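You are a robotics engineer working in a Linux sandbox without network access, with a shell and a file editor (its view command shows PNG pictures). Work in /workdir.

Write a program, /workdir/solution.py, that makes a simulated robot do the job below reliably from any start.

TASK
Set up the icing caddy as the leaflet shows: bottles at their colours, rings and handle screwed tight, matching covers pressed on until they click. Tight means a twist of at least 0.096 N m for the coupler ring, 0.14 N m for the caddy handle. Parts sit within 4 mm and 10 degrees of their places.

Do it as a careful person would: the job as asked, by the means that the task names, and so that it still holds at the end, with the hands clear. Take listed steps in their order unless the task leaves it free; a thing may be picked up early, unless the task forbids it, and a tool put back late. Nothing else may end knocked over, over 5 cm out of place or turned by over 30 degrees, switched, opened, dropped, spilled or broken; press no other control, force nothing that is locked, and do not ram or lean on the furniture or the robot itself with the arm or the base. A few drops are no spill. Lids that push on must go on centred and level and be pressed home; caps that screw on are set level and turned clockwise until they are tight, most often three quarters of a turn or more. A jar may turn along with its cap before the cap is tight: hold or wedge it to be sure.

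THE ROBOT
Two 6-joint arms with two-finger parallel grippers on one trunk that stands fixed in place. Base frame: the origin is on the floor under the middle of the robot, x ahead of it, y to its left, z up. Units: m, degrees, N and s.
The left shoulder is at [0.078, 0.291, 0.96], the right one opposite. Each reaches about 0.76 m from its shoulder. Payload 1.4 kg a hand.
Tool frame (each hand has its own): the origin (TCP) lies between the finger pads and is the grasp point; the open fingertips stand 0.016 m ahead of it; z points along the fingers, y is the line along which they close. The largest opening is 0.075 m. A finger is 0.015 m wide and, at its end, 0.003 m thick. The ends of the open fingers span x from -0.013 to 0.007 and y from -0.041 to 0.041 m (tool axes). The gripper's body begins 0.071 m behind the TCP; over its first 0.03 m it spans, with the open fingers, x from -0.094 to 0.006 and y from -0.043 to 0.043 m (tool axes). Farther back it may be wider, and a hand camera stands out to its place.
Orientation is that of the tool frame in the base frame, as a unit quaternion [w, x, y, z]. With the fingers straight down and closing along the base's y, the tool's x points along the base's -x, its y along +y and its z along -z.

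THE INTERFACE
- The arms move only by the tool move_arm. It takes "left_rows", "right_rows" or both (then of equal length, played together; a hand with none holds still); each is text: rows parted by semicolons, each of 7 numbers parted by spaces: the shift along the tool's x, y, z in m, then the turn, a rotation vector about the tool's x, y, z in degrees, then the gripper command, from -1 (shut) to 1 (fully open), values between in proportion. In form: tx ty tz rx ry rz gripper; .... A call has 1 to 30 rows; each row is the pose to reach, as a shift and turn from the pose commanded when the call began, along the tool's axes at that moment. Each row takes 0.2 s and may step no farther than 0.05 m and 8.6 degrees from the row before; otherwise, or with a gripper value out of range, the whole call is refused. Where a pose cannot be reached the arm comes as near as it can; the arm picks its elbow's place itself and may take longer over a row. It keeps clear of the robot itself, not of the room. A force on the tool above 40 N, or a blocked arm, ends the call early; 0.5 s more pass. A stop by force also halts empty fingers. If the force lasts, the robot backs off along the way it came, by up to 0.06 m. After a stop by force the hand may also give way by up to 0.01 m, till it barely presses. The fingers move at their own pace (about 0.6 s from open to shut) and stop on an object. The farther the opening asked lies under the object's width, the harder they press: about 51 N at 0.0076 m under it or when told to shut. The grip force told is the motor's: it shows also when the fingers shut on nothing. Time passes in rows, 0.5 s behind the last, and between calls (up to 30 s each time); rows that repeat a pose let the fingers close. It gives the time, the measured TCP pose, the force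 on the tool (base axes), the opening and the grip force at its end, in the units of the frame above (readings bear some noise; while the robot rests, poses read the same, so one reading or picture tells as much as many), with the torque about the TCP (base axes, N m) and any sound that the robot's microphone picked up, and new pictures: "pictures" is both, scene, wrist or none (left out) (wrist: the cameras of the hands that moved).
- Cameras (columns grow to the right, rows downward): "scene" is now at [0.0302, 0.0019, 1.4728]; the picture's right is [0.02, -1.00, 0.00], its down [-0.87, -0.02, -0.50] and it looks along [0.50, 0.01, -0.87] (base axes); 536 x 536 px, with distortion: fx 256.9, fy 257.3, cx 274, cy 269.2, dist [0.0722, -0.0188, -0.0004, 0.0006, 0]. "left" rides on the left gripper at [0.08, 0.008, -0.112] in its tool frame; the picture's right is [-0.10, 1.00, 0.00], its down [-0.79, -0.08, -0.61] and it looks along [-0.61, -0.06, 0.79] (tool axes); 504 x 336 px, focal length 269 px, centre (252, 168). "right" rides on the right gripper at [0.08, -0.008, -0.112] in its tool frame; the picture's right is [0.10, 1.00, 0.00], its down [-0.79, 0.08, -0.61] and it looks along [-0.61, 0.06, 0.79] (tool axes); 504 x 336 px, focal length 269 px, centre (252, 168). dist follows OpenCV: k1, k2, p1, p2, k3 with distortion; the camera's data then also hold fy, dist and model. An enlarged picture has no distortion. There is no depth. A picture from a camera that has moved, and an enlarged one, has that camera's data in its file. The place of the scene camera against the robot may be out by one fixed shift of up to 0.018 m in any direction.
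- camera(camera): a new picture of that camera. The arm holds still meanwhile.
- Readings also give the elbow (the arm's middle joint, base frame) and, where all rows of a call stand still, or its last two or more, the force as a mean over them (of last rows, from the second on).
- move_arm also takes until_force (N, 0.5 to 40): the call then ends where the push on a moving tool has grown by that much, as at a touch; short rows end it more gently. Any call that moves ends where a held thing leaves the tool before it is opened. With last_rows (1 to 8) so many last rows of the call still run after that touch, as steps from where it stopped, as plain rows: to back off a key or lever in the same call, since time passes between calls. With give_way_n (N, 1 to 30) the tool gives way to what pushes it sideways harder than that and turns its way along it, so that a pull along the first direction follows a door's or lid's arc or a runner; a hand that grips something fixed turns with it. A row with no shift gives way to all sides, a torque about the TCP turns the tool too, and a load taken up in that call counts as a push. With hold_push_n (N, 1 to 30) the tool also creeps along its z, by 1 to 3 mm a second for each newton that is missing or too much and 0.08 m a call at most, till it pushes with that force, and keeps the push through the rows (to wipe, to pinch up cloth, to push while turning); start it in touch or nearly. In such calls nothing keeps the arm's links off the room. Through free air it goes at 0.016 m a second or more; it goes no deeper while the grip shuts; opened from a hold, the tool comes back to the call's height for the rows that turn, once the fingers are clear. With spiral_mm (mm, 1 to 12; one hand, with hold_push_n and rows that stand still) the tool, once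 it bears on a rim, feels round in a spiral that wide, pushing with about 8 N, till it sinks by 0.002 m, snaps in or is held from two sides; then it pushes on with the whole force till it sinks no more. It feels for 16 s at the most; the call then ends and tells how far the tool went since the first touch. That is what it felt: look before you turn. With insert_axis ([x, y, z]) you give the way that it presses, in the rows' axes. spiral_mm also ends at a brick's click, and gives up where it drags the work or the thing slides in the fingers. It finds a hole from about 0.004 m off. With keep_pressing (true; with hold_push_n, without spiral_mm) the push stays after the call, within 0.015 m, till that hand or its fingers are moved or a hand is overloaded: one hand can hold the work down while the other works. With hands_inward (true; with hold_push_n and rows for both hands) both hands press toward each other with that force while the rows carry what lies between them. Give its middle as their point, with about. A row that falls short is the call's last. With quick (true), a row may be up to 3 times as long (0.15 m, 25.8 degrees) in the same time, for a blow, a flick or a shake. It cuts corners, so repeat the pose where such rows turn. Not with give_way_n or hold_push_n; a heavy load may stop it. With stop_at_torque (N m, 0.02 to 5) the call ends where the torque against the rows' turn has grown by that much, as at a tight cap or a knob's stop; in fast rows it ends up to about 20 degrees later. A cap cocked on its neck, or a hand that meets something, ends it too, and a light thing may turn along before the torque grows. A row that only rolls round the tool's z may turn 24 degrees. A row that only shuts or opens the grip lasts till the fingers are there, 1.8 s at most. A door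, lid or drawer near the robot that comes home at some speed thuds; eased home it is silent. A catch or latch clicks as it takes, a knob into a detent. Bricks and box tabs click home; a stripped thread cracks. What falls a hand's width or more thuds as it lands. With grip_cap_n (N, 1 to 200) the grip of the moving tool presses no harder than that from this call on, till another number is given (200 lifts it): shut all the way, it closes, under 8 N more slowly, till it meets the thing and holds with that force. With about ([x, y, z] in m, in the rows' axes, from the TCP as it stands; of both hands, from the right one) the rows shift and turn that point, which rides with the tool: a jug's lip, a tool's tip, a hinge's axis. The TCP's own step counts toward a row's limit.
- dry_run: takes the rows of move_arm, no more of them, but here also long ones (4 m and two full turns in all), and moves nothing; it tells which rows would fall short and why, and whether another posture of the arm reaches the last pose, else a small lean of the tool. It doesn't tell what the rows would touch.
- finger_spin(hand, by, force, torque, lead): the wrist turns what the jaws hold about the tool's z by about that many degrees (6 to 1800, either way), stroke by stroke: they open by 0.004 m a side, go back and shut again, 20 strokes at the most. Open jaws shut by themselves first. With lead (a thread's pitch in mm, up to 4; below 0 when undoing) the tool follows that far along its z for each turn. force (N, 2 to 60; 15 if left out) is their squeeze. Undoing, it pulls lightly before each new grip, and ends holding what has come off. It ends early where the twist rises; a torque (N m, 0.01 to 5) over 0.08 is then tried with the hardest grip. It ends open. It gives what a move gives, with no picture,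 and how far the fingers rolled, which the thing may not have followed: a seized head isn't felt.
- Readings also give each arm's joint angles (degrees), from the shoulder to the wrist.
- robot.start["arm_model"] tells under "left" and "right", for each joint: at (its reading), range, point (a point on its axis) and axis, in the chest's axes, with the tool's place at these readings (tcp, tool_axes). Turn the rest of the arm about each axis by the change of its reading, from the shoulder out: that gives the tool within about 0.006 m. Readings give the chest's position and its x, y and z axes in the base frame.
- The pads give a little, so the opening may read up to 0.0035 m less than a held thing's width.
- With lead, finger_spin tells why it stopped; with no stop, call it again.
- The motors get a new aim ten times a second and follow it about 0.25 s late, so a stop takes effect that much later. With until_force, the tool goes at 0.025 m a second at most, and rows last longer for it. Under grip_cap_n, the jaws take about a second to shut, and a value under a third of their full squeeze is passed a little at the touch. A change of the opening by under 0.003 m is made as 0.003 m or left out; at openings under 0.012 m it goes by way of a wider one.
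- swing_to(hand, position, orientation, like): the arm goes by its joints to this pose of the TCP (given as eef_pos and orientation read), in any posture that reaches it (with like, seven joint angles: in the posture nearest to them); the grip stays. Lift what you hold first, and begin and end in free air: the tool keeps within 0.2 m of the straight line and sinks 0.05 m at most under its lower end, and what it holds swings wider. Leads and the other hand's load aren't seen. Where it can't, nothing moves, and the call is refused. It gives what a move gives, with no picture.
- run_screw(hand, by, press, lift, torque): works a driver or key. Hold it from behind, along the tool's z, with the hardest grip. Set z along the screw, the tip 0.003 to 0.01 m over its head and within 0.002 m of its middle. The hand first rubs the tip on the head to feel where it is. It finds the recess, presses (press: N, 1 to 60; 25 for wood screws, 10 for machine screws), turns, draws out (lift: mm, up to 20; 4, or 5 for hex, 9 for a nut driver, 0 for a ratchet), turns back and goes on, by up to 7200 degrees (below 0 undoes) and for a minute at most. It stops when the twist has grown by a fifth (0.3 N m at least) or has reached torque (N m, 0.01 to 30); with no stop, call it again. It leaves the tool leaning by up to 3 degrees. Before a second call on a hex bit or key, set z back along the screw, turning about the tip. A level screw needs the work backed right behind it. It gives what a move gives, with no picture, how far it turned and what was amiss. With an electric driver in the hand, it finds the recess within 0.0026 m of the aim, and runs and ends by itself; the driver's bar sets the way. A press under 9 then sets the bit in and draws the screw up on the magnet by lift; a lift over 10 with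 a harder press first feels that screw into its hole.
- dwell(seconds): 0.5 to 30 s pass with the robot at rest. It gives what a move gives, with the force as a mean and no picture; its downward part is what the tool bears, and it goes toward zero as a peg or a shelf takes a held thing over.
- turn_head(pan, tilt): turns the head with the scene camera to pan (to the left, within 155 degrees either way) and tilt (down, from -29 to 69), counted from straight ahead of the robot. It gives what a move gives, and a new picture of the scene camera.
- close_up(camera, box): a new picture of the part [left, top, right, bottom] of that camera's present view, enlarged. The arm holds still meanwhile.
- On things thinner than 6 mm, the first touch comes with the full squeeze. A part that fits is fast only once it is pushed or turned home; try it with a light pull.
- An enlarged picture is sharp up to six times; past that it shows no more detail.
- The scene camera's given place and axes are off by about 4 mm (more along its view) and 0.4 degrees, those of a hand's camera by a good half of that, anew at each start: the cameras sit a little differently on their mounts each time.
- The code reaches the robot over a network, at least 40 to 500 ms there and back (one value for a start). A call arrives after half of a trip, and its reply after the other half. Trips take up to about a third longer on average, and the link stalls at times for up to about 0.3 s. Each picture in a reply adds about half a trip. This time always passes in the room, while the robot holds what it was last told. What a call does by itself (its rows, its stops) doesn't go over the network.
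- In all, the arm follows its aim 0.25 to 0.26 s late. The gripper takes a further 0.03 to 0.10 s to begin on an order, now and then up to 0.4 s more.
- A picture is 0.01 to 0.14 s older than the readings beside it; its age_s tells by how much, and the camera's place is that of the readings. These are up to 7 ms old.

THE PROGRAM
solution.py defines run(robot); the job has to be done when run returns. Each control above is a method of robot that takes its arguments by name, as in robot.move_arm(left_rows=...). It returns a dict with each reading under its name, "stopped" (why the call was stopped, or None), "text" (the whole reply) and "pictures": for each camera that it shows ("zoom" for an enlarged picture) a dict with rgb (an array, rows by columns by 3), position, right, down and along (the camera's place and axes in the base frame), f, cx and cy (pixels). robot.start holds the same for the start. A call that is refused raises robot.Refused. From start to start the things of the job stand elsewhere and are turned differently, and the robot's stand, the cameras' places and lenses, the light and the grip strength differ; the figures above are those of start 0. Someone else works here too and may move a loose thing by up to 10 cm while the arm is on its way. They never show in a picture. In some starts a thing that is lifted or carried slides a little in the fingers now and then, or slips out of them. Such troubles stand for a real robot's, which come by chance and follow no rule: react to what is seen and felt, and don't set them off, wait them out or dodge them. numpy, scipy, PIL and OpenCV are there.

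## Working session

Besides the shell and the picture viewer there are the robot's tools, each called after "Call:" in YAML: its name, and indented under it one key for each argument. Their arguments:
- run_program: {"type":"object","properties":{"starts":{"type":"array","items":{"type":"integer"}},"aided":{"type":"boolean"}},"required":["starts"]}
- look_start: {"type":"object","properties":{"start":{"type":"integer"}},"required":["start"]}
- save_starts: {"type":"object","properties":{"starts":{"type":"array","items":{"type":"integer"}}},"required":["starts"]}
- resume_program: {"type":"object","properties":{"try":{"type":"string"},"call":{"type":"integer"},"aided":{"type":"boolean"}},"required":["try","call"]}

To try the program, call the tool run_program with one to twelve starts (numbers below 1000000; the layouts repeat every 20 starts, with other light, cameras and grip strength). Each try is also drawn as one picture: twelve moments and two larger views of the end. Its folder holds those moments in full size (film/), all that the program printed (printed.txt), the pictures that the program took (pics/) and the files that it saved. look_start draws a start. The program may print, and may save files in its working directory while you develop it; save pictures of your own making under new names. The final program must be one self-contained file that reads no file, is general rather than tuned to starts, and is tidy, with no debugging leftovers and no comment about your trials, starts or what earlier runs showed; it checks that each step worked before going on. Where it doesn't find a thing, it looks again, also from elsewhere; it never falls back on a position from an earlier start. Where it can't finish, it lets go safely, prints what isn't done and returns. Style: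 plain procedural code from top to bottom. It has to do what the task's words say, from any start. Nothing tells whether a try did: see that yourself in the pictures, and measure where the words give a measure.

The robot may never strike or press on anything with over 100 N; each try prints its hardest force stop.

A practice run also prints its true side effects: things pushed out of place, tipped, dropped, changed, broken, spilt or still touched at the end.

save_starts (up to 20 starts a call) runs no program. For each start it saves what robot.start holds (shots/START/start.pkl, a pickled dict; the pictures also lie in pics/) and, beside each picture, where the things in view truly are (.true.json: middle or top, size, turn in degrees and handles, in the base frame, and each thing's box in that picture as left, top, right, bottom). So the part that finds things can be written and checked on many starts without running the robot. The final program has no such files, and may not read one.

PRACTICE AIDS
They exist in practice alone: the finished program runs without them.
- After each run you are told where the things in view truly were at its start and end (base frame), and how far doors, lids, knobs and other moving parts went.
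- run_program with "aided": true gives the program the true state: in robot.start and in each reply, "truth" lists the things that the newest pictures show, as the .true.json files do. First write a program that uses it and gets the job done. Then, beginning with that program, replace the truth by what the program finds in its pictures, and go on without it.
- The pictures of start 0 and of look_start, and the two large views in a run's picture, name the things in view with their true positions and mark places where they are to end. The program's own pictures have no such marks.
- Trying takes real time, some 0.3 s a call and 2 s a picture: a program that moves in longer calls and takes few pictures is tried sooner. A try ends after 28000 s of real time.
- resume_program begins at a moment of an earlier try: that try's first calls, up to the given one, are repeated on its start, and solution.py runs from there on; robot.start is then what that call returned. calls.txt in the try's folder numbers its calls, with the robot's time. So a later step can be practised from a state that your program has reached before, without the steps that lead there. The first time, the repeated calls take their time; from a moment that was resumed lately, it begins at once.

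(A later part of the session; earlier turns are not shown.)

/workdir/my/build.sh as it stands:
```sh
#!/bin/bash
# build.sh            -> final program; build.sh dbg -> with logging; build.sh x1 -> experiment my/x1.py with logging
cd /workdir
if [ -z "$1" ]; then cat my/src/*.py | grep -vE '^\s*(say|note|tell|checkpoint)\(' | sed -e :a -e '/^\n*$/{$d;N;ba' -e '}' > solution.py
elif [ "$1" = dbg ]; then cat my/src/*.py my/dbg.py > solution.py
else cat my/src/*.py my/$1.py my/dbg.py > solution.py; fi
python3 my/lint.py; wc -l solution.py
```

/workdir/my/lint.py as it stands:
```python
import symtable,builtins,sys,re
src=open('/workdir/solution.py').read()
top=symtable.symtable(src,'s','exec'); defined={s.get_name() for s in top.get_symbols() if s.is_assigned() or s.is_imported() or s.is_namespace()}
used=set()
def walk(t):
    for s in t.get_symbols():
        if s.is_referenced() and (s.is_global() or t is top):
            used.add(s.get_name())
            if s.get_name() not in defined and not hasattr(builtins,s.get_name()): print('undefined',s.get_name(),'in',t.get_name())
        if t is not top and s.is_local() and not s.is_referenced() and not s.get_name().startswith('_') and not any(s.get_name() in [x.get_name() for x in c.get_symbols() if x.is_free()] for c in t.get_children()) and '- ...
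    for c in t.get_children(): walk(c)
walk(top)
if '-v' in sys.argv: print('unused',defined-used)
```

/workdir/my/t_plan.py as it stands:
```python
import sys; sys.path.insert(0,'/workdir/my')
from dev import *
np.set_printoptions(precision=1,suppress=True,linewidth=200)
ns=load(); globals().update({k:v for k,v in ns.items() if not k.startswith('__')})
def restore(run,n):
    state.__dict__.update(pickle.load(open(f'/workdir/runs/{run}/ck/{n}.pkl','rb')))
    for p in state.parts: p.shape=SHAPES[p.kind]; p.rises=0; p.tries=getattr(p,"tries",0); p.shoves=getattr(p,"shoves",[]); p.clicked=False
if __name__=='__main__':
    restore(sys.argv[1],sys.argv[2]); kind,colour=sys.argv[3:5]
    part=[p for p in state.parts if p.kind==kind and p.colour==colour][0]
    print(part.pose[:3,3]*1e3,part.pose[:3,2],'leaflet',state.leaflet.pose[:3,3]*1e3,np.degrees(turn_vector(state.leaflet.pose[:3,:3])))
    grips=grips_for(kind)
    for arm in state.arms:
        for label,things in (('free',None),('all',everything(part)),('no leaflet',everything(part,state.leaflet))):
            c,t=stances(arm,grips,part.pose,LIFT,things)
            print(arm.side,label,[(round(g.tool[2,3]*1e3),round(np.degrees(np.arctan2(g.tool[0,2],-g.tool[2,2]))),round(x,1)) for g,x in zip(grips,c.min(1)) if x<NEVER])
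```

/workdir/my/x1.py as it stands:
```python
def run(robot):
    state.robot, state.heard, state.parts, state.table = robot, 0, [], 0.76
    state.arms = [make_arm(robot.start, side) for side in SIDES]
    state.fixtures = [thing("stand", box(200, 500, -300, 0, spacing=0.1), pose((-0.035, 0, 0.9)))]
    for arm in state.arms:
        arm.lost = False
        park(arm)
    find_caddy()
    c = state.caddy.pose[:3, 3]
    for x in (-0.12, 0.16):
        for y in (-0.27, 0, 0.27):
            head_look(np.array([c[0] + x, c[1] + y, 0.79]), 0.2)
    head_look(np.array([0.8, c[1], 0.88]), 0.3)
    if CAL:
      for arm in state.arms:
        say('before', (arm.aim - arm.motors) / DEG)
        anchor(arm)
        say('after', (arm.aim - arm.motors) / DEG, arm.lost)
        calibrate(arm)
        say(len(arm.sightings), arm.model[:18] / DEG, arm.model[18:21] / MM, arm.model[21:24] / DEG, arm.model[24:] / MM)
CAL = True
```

```bash
cd /workdir && cp -r my/src my/src_ctx12 && my/build.sh dbg && cat my/t_find.py && ls runs | sed 's/_start.*//' | uniq -c | tail -12 && df -h /workdir | tail -1
```

```text
undefined experiment in run
2172 solution.py
import sys; sys.path.insert(0,'/workdir/my')
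from t_plan import *
import os
def first_survey(run):
    p=f'/workdir/tmp/survey_{run}.pkl'
    if not os.path.exists(p):
        L=pickle.load(open(f'/workdir/runs/{run}/log.pkl','rb'))
        i=[n for n,k,r in L].index('turn_head'); j=next(j for j in range(i,len(L)) if L[j][0]=='move_arm')
        pickle.dump([L[0]]+L[i:j],open(p,'wb'))
    L=pickle.load(open(p,'rb'))
    for n,k,r in L:
        for v in r.get('pictures',{}).values(): v['rgb']=cv2.imdecode(v['rgb'],1)
    return L
def ready(run):
    L=first_survey(run); n=min(int(f[:-4]) for f in os.listdir(f'/workdir/runs/{run}/ck')); restore(run,n)
    pics=[make_picture(r['pictures']['zoom'],state.head_error@camera_pose(r['pictures']['zoom']),'scene',[]) for n,k,r in L[-6:]]
    return L,pics
if __name__=='__main__':
  for run in sys.argv[2:]:
    L,pics=ready(run); T=truths(L); W=to_world(ns,L); kinds=sys.argv[1].split(',')
    for p in state.parts:
        if p.kind in kinds: p.pose=None
    out=[]; state.parts+=[thing('tip',SHAPES['tip'],None)]*('tip' in kinds)
    for p in state.parts:
        if p.kind not in kinds: continue
        f=search(p,pics)
        if f.mark==0: out.append('none'); continue
        mid=apply(inverse(W),apply(f.pose,p.shape.middle)); t=min((t for t in T if t['name'].endswith(p.kind)),key=lambda t:norm(mid-t['centre']),default=dict(centre=mid,tilt=np.degrees(tilt_of(f.pose))))
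        d=norm(mid-t['centre'])*1e3; bad=d>12 or abs(t['tilt']-np.degrees(tilt_of(f.pose)))>25
        out.append(f"{f.mark:.2f}/{np.degrees(tilt_of(f.pose)):.0f}"+(f" BAD({d:.0f}mm,{t['tilt']}, at {mid[:2]*1e3})" if bad else ''))
        if f.mark>FOUND: p.pose=f.pose
    print(run,*out,flush=True)
      2 026
     12 027
      1 028
      1 029
     12 030
     12 031
      1 032
     12 033
      1 034
      6 035
      4 036
      4 037
/dev/vda        252G   21G   61G  26% /
```

```bash
cd /workdir && cat my/src/h_find.py
```

```text
# ---------------------------------------------------------------- finding the things on the table

COLOURS = ("red", "yellow", "green", "blue")
# Hue and its spread in degrees, the range of saturation, the range of brightness against the tray's.
PAINTS = {"red": (0, 14, 0.42, 1, 0.2, 9), "yellow": (50, 14, 0.53, 1, 0.2, 9), "green": (130, 35, 0.27, 1, 0.2, 9),
          "blue": (212, 25, 0.4, 1, 0.2, 9), "handle": (8, 17, 0.15, 0.7, 0, 0.95), "brush": (0, 181, -1, 0.3, 0, 0.65),
          "ring": (0, 181, -1, 2, 0, 0.8), "tip": (0, 181, -1, 2, 0, 9)}
# The tilts in degrees at which a part comes to rest.
RESTS = {"bottle": (0, 52, 64, 77, 90), "handle": (0, 82, 87, 93), "cover": (0, 90, 180), "ring": (0, 90, 180),
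         "brush": (0, 90), "tip": (0, 108)}
TWO_FACED = ("ring", "cover")
FOUND = 0.38
COMPASS = in_plane(np.arange(0, 360, 30) * DEG, np.full(12, np.pi / 2))


def over(fixture, points, inset):
    local = apply(inverse(fixture.pose), points)
    return (abs(local[..., :2]) < fixture.shape.corners.max(0)[:2] - inset).all(-1)


def ground(points, inset=0):
    """The height of what lies under the points: the table, the tray or the caddy."""
    return (state.table + TRAY_HEIGHT * over(state.tray, points, inset)
            + CADDY_HEIGHT * over(state.caddy, points, max(inset, 0)))


def on_table(point, inset=0):
    local = apply(inverse(state.tray.pose), point)
    return -0.27 < local[0] < 0.37 and abs(local[1]) < 0.38 - inset


def settle(shape, frame, way=UP):
    """Moves the frame along the given way till the shape rests on the ground. A foot on the tray's rim is on top."""
    upright, foot = abs(frame[2, 2]) > 0.995, shape.edges[:, 0].max()
    for _ in range(2):
        points = apply(frame, shape.edges[:, :3])
        under = ground(frame[:3, 3], 2 * MM - foot) if upright else ground(points, 3 * MM)
        frame = shifted(frame, way / way[2] * (under - points[:, 2]).max())
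    return frame


def silhouette(picture, pieces, frame, grow=0):
    mask = np.zeros(picture.lab.shape[:2], np.uint8)
    for piece in pieces:
        pixels = np.clip(project(picture, apply(frame, piece)) - 0.5, -9000, 9000)
        cv2.fillConvexPoly(mask, cv2.convexHull(np.int32(pixels * 16)), 1, shift=4)
    return (cv2.dilate if grow > 0 else cv2.erode)(mask, np.ones((3, 3)), iterations=abs(grow)) > 0


def note_white(picture):
    """Takes the tray's grey as the measure of this camera's colours."""
    bare = silhouette(picture, TRAY.pieces, state.tray.pose) & ~silhouette(picture, CADDY.pieces, state.caddy.pose)
    if bare.mean() > 0.04:
        state.white[picture.camera] = np.median(picture.rgb[bare], axis=0)


def painted(picture, paint):
    centre, spread, dull, vivid, dark, bright = PAINTS[paint]
    white = state.white.get(picture.camera, state.white["scene"])
    hue, saturation, value = cv2.split(cv2.cvtColor(picture.rgb / white, cv2.COLOR_RGB2HSV))
    return ((abs((hue - centre + 180) % 360 - 180) < spread) & (dull < saturation) & (saturation < vivid)
            & (dark < value) & (value < bright))


def find_tray(picture):
    """Finds the tray under the caddy, and with it the brush's holder and the handle's peg."""
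    centre = state.caddy.pose[:3, 3] - UP * CADDY_HEIGHT
    frames = [pose(centre, turn(UP * yaw * DEG)) for yaw in np.arange(-12, 12.1, 0.5)]
    frame = best_scans(picture, TRAY, frames, 0.08, 1)[0]
    state.tray.pose = fit([picture], TRAY, frame, doubt([5, 5, 0.01], [0.01, 0.01, 1])).pose
    state.holder.pose, state.peg.pose = state.tray.pose @ pose([HOLDER_PLACE, PEG_PLACE])


def find_fixtures():
    """Finds the tray and the leaflet, and reads the colour of each socket's label."""
    caddy = state.caddy.pose
    wide = head_look(apply(caddy, [0.15, 0, 0]), 0.42)
    find_tray(wide)
    frames = [pose((caddy[0, 3] + x, caddy[1, 3], state.table), turn(UP * yaw * DEG) @ turn([0, 30 * DEG, 0]))
              for x in (0.2, 0.24, 0.28) for yaw in range(-20, 21)]
    fits = [fit([wide], LEAFLET, frame, doubt([20, 20, 1], [0.1, 2, 3]), 6 * MM, pivot=frame[:3, 3])
            for frame in best_scans(wide, LEAFLET, frames, 0.08, 6)]
    state.leaflet.pose = max(fits, key=lambda one: one.support).pose
    note_white(wide)
    labels = project(wide, apply(caddy, LABELS))
    shares = [sample(painted(wide, colour).astype(np.float32), labels) for colour in COLOURS]
    state.sockets = dict(zip(COLOURS, SOCKETS[linear_sum_assignment(shares, maximize=True)[1]]))


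def rest_axes(kind):
    """The ways in which a part may stand or lie."""
    count = int(150 * SHAPES[kind].size ** 0.5)
    axes = []
    for tilt in RESTS[kind]:
        rolls = range(0, 90, 15) if kind == "bottle" and not tilt else (0,)
        axes += [turn(UP * azimuth) @ turn([0, tilt * DEG, 0]) @ turn(UP * roll * DEG) for roll in rolls
                 for azimuth in np.linspace(0, 2 * np.pi, count if tilt % 180 else 1, endpoint=False)]
    return np.array(axes)


def rest_doubt(part, frame, shift):
    """How far a part at rest may be from where it is expected. A round part has no spin to find."""
    upright = abs(frame[2, 2]) > 0.999
    tilt = 0.3 if upright else shift
    return (doubt([shift, shift, 1 if upright else shift / 3], 0)
            + doubt(0, [tilt, tilt, 8 if part.kind == "bottle" else 0.1], frame[:3, :3]))


def screens(*but):
    """What may hide a part; the tray is lowered a little so that it does not hide the foot of what stands on it."""
    return (hulls_of([one for one in everything(*but) if one.kind not in ("tray", "stand", "peg")])
            + placed(TRAY.hulls, shifted(state.tray.pose, -2.5 * MM * UP)))


def judge(picture, part, frame, shift=8):
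    """Fits the part to the picture, starting at the frame, and marks it for its edges and its paint."""
    shape, eye = part.shape, picture.pose[:3, 3]
    found = fit([picture], shape, frame, rest_doubt(part, frame, shift), 5 * MM, screens(part))
    found.pose = settle(shape, found.pose, found.pivot - eye)
    found.seen = found.count / len(outline(shape, found.pose, eye))
    misses = sum(kind == part.kind and norm(point - found.pivot) < 12 * MM for kind, point in state.misses)
    found.mark = found.support * min(found.seen / 0.6, 1) * 0.8 ** misses
    if part.kind == "tip":
        found.mark *= np.interp(abs(tilt_of(found.pose) / DEG - np.array(RESTS["tip"])).min(), [2, 6], [1, 0.8])
    if part.kind == "ring" and tilt_of(found.pose) > 45 * DEG:
        found.mark *= 0.85
    if part.colour or part.kind == "handle":
        mask, body = painted(picture, part.colour or part.kind), silhouette(picture, shape.pieces[:1], found.pose)
        halo = silhouette(picture, shape.pieces, found.pose, 7) & ~silhouette(picture, shape.pieces, found.pose, 3)
        found.mark *= min(mask[body].sum() / (0.6 * body.sum() + 1), 1) * (1 - mask[halo].sum() / (halo.sum() + 1))
    return found


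def flipped(part, frame):
    return frame @ pose(2 * part.shape.middle, turn([np.pi, 0, 0]))


def either_way(picture, part, found, margin):
    """A ring or a cover looks much the same from both ends; the other way round must be better by the margin."""
    if part.kind in TWO_FACED:
        other = judge(picture, part, flipped(part, found.pose))
        return other if other.mark > found.mark + margin else found
    return found


def unexplained(picture, part):
    """The pixels that no known thing accounts for."""
    taken = np.zeros(picture.lab.shape[:2], bool)
    for one in everything(part):
        if one.kind not in ("tray", "stand", "holder") and (one.kind, part.kind) != ("leaflet", "bottle"):
            taken |= silhouette(picture, one.shape.pieces, one.pose, 2)
    rim = np.zeros(taken.shape, np.uint8)
    for pixel in visible_edges(picture, TRAY, state.tray.pose, [])[1]:
        cv2.circle(rim, pixel.astype(int), 3, 1, -1)
    return ~taken & (rim == 0)


def guesses(picture, part, spots, radius):
    """Scores and frames of the part's best outlines round each of the spots."""
    shape, eye = part.shape, picture.pose[:3, 3]
    free = unexplained(picture, part)
    mask = painted(picture, part.colour or part.kind) & free
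    near_paint = cv2.dilate(mask.astype(np.float32), np.ones((5, 5))) if part.kind != "ring" else 1
    field = edge_field(picture, 1.5) * np.float32(free * (0.35 + 0.65 * near_paint))[..., None]
    axes, results = rest_axes(part.kind), []
    for spot in spots:
        scale = picture.f / norm(spot - eye)
        left, top = np.maximum(project(picture, spot + UP * shape.size / 2) - radius * scale, 0).astype(int)
        area = mask[top:, left:][:int(2 * radius * scale), :int(2 * radius * scale)].sum() / scale ** 2
        if area < min(0.45 * shape.size, 0.025 if part.colour else 0.011) ** 2:
            continue
        frames = pose(spot - axes @ shape.middle, axes)
        frames[:, 2, 3] += ground(spot) - apply(frames, shape.corners)[..., 2].min(1)
        results += [scan(picture, field, shape, frame, radius) for frame in frames]
    return [(score, picture, frame) for score, frame in results]


def search(part, pictures):
    """Looks for a part all over the table, leaving out what is known to be something else."""
    spots = np.mgrid[-0.24:0.42:0.08, -0.36:0.37:0.08, -0.03:0:1].reshape(3, -1).T + state.caddy.pose[:3, 3]
    offsets = np.array([abs(project(picture, spots) / picture.lab.shape[1::-1] - 0.5).max(1) for picture in pictures])
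    results = []
    for index, picture in enumerate(pictures):
        results += guesses(picture, part, spots[(offsets.argmin(0) == index) & (offsets[index] < 0.55)], 0.045)
    best, tried = Record(mark=0), np.full((1, 6), np.inf)
    for _, picture, frame in sorted(results, key=lambda r: -r[0]):
        middle = apply(frame, part.shape.middle)
        key = np.r_[middle / part.shape.size * 3, frame[:3, 2] * 5]
        if on_table(middle) and len(tried) <= 24 and norm(tried - key).min() > 1:
            tried = np.vstack([tried, key])
            found = judge(picture, part, settle(part.shape, frame, middle - picture.pose[:3, 3]))
            if found.mark > 0.7 * best.mark:
                best = max(best, either_way(picture, part, found, 0), key=lambda one: one.mark)
    return best


def track_caddy(picture, screen=()):
    """Follows the caddy, with all that sits in it, if it has been pushed."""
    before, others = state.caddy.pose, screens(state.caddy) + list(screen)
    prior = doubt([5, 5, 0.01], [0.01, 0.01, 3])
    found = fit([picture], CADDY, before, prior, 5 * MM, others)
    if found.support < 0.45:
        frames = best_scans(picture, CADDY, [spun(before, yaw * DEG) for yaw in range(-30, 31, 3)], 0.11, 3)
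        found = max([found] + [fit([picture], CADDY, frame, prior) for frame in frames], key=lambda one: one.support)
    say("  caddy", round(found.support, 2), found.count, (found.pose - before)[:3, 3] / MM, round(turn_vector(found.pose[:3, :3] @ before[:3, :3].T)[2] / DEG, 2))
    if found.support > 0.45:
        state.caddy.pose, change = found.pose, found.pose @ inverse(before)
        for part in state.parts:
            if part.seat:
                part.pose, part.seat.pose = change @ part.pose, change @ part.seat.pose


def tiles():
    return [state.caddy.pose[:3, 3] + [x, y, 0] for x in (-0.12, 0.16) for y in (-0.27, 0, 0.27)]


def survey():
    """Checks in the head camera that each loose part is where it was, and looks for those that are not."""
    for arm in state.arms:
        park(arm)
    before = state.caddy.pose[:3, 3]
    track_caddy(head_look(before, 0.15))
    if norm(state.caddy.pose[:3, 3] - before) > 5 * MM:
        find_tray(head_look(before + [0.15, 0, 0], 0.42))
    picture_of = functools.cache(lambda index: head_look(tiles()[index], 0.2))
    missing = []
    for part in state.parts:
        if part.seat or part.perched:
            continue
        if part.pose is None:
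            missing.append((part, None))
            continue
        picture = picture_of(norm(tiles() - apply(part.pose, part.shape.middle)).argmin())
        found = either_way(picture, part, judge(picture, part, part.pose), 0.12)
        if found.mark > FOUND:
            part.pose = found.pose
        else:
            say("check", name(part), round(found.mark, 2), round(found.seen, 2))
            faint = found.mark > 0.2 or found.support > 0.55 or found.seen < 0.4
            missing.append((part, part.pose if faint else None))
    for part, _ in missing:
        part.pose = None
    for part, faint in missing:
        found = search(part, [picture_of(index) for index in range(len(tiles()))])
        part.pose = found.pose if found.mark > FOUND + 0.1 * (faint is not None) else faint
        say("search", name(part), round(found.mark, 2), part.pose is not None and (part.pose[:3, 3], tilt_of(part.pose) // DEG))


def look_around(part):
    """Looks for a part with the hand cameras, from several places over the table."""
    best = Record(mark=0)
    for spot in tiles():
        arm, other = state.arms if spot[1] > 0 else state.arms[::-1]
        for joints in views_of(arm, spot - UP * 30 * MM, 2):
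            park(other)
            travel(arm, joints)
            best = max(best, search(part, [hand_look(arm, spot - UP * 30 * MM, 0.17)]), key=lambda one: one.mark)
            say("around", name(part), round(best.mark, 2))
            if best.mark > 0.6:
                return best.pose
    if best.mark < FOUND:
        raise Trouble(f"the {name(part)} was not found")
    return best.pose
```

```bash
cd /workdir && (timeout 550 python3 my/t_find.py tip,ring,brush $(ls runs | grep ^030) > tmp/f30.txt 2>&1 &) ; timeout 550 python3 my/t_find.py tip,ring,brush $(ls runs | grep ^031) > tmp/f31.txt 2>&1; sleep 15; cat tmp/f30.txt tmp/f31.txt | cut -c1-330
```

```text
030_start1 0.70/0 0.63/0 0.62/0 0.59/0 0.50/108 0.63/0 0.61/0 0.61/0 0.61/0 0.32/110 BAD(68mm,108, at [664.9 -88.7])
030_start11 0.61/0 0.59/0 0.59/0 0.55/0 0.55/109 0.64/0 0.62/0 0.62/0 0.61/0 0.31/109 BAD(246mm,0, at [ 662.1 -102.5])
030_start13 0.64/0 0.51/0 0.55/0 0.53/0 0.48/109 0.60/0 0.60/0 0.59/0 0.57/0 0.36/108 BAD(100mm,0, at [ 660.9 -138.5])
030_start16 0.64/0 0.59/0 0.58/0 0.53/0 0.51/0 0.64/0 0.63/0 0.61/0 0.61/0 0.34/118 BAD(40mm,0, at [ 377.9 -334. ])
030_start17 0.47/0 BAD(22mm,0, at [547.1 393.4]) 0.57/0 0.54/0 0.51/0 0.41/107 BAD(142mm,0, at [ 482.4 -167.4]) 0.62/0 0.62/0 0.59/0 0.57/0 0.42/0
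030_start19 0.62/0 0.61/0 0.58/0 0.56/107 0.49/0 0.59/0 0.59/0 0.59/0 0.58/0 0.32/106 BAD(35mm,0, at [672.2 -58.5])
030_start26 0.64/0 0.64/0 0.62/0 0.60/0 0.49/108 0.63/0 0.63/0 0.62/0 0.65/0 0.31/114 BAD(88mm,0, at [ 350.4 -160.7])
030_start27 0.66/0 0.65/0 0.59/0 0.55/107 0.59/0 0.63/0 0.62/0 0.61/0 0.61/0 0.33/109 BAD(31mm,0, at [ 385.9 -282.8])
030_start29 0.51/0 BAD(14mm,0, at [542.1 286.9]) 0.59/0 0.56/0 0.34/110 BAD(144mm,0, at [ 500.2 -279.5]) 0.34/110 BAD(144mm,0, at [ 500.2 -279.5]) 0.65/0 0.61/0 0.59/0 0.61/0 0.60/0
030_start34 0.62/0 0.65/0 0.65/0 0.62/0 0.62/0 0.63/0 0.66/0 0.62/0 0.61/0 0.32/116 BAD(57mm,0, at [ 357.9 -350. ])
030_start4 0.64/0 0.62/0 0.57/0 0.55/0 0.35/0 BAD(83mm,0, at [ 489.1 -211.8]) 0.61/0 0.60/0 0.59/0 0.59/0 0.50/0
030_start5 0.59/0 0.59/0 0.54/0 0.54/0 0.52/0 0.59/0 0.59/0 0.59/0 0.58/0 0.34/107 BAD(432mm,0, at [377.5 243.9])
031_start1 0.70/0 0.60/0 0.59/0 0.58/0 0.51/108 0.64/0 0.62/0 0.59/0 0.61/0 0.30/115 BAD(34mm,0, at [ 350.6 -176.8])
031_start16 0.59/0 0.59/0 0.56/0 0.54/0 0.46/0 0.64/0 0.63/0 0.63/0 0.62/0 0.34/106 BAD(36mm,0, at [ 445.8 -343.6])
031_start17 0.66/0 0.54/0 0.53/0 0.47/0 0.39/109 BAD(132mm,0, at [ 488.9 -235.4]) 0.63/0 0.61/0 0.60/0 0.56/0 0.40/0
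031_start22 0.60/0 0.59/106 0.51/0 0.34/0 BAD(76mm,0, at [ 488.  -110.2]) 0.34/0 BAD(76mm,0, at [ 488.  -110.2]) 0.62/0 0.60/0 0.59/0 0.58/0 0.57/0
031_start23 0.69/0 0.64/0 0.60/0 0.58/0 0.55/0 0.63/0 0.61/0 0.62/0 0.59/0 0.30/106 BAD(79mm,0, at [ 441.  -343.2])
031_start28 0.62/0 0.60/0 0.58/0 0.56/0 0.53/0 0.60/0 0.59/0 0.58/0 0.57/0 0.34/0
031_start32 0.51/0 BAD(13mm,0, at [519.  273.6]) 0.59/0 0.55/0 0.49/0 0.40/110 BAD(136mm,0, at [ 481.  -269.4]) 0.63/0 0.63/0 0.59/0 0.52/0 0.47/0
031_start34 0.62/0 0.66/0 0.65/0 0.62/0 0.62/0 0.63/0 0.66/0 0.62/0 0.61/0 0.46/109 BAD(373mm,0, at [332.4 139. ])
031_start35 0.58/0 0.53/0 0.42/0 0.42/0 0.36/0 BAD(150mm,0, at [ 488.8 -332.7]) 0.60/0 0.60/0 0.60/0 0.57/0 0.52/0
031_start38 0.61/0 0.70/0 0.61/0 0.56/108 0.55/0 0.63/0 0.61/0 0.59/0 0.59/0 0.32/117 BAD(110mm,0, at [ 357.1 -399.5])
031_start4 0.63/0 0.62/0 0.60/0 0.57/0 0.35/0 BAD(83mm,0, at [ 488.7 -211.7]) 0.61/0 0.60/0 0.59/0 0.59/0 0.53/0
031_start5 0.62/0 0.57/0 0.54/0 0.53/0 0.51/0 0.58/0 0.57/0 0.56/0 0.58/0 0.31/106 BAD(127mm,0, at [ 663.7 -187.8])
```

```bash
cd /workdir && my/build.sh dbg && grep -n "def run" -A12 my/dbg.py | head -40
```

```text
undefined experiment in run
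2172 solution.py
33:def run(robot):
34-    logged = robot if type(robot).__name__ == 'Replay' else Logged(robot); t = time.time()
35-    try:
36-        if 'experiment' in globals(): experiment(logged)
37-        elif resumed(logged): work()
38-        else: _run(logged)
39-    except Exception: print(traceback.format_exc()[-1500:])
40-    finally:
41-        print('real time', round(time.time() - t), 'robot', round(logged.waited), 'calls', len(logged.log), 'sim', logged.last['t'])
42-        if logged is not robot: pickle.dump(logged.log, open('log.pkl', 'wb'))
43-import base64, os, zlib
44-RESUMES = None
45-def checkpoint(*label):
```

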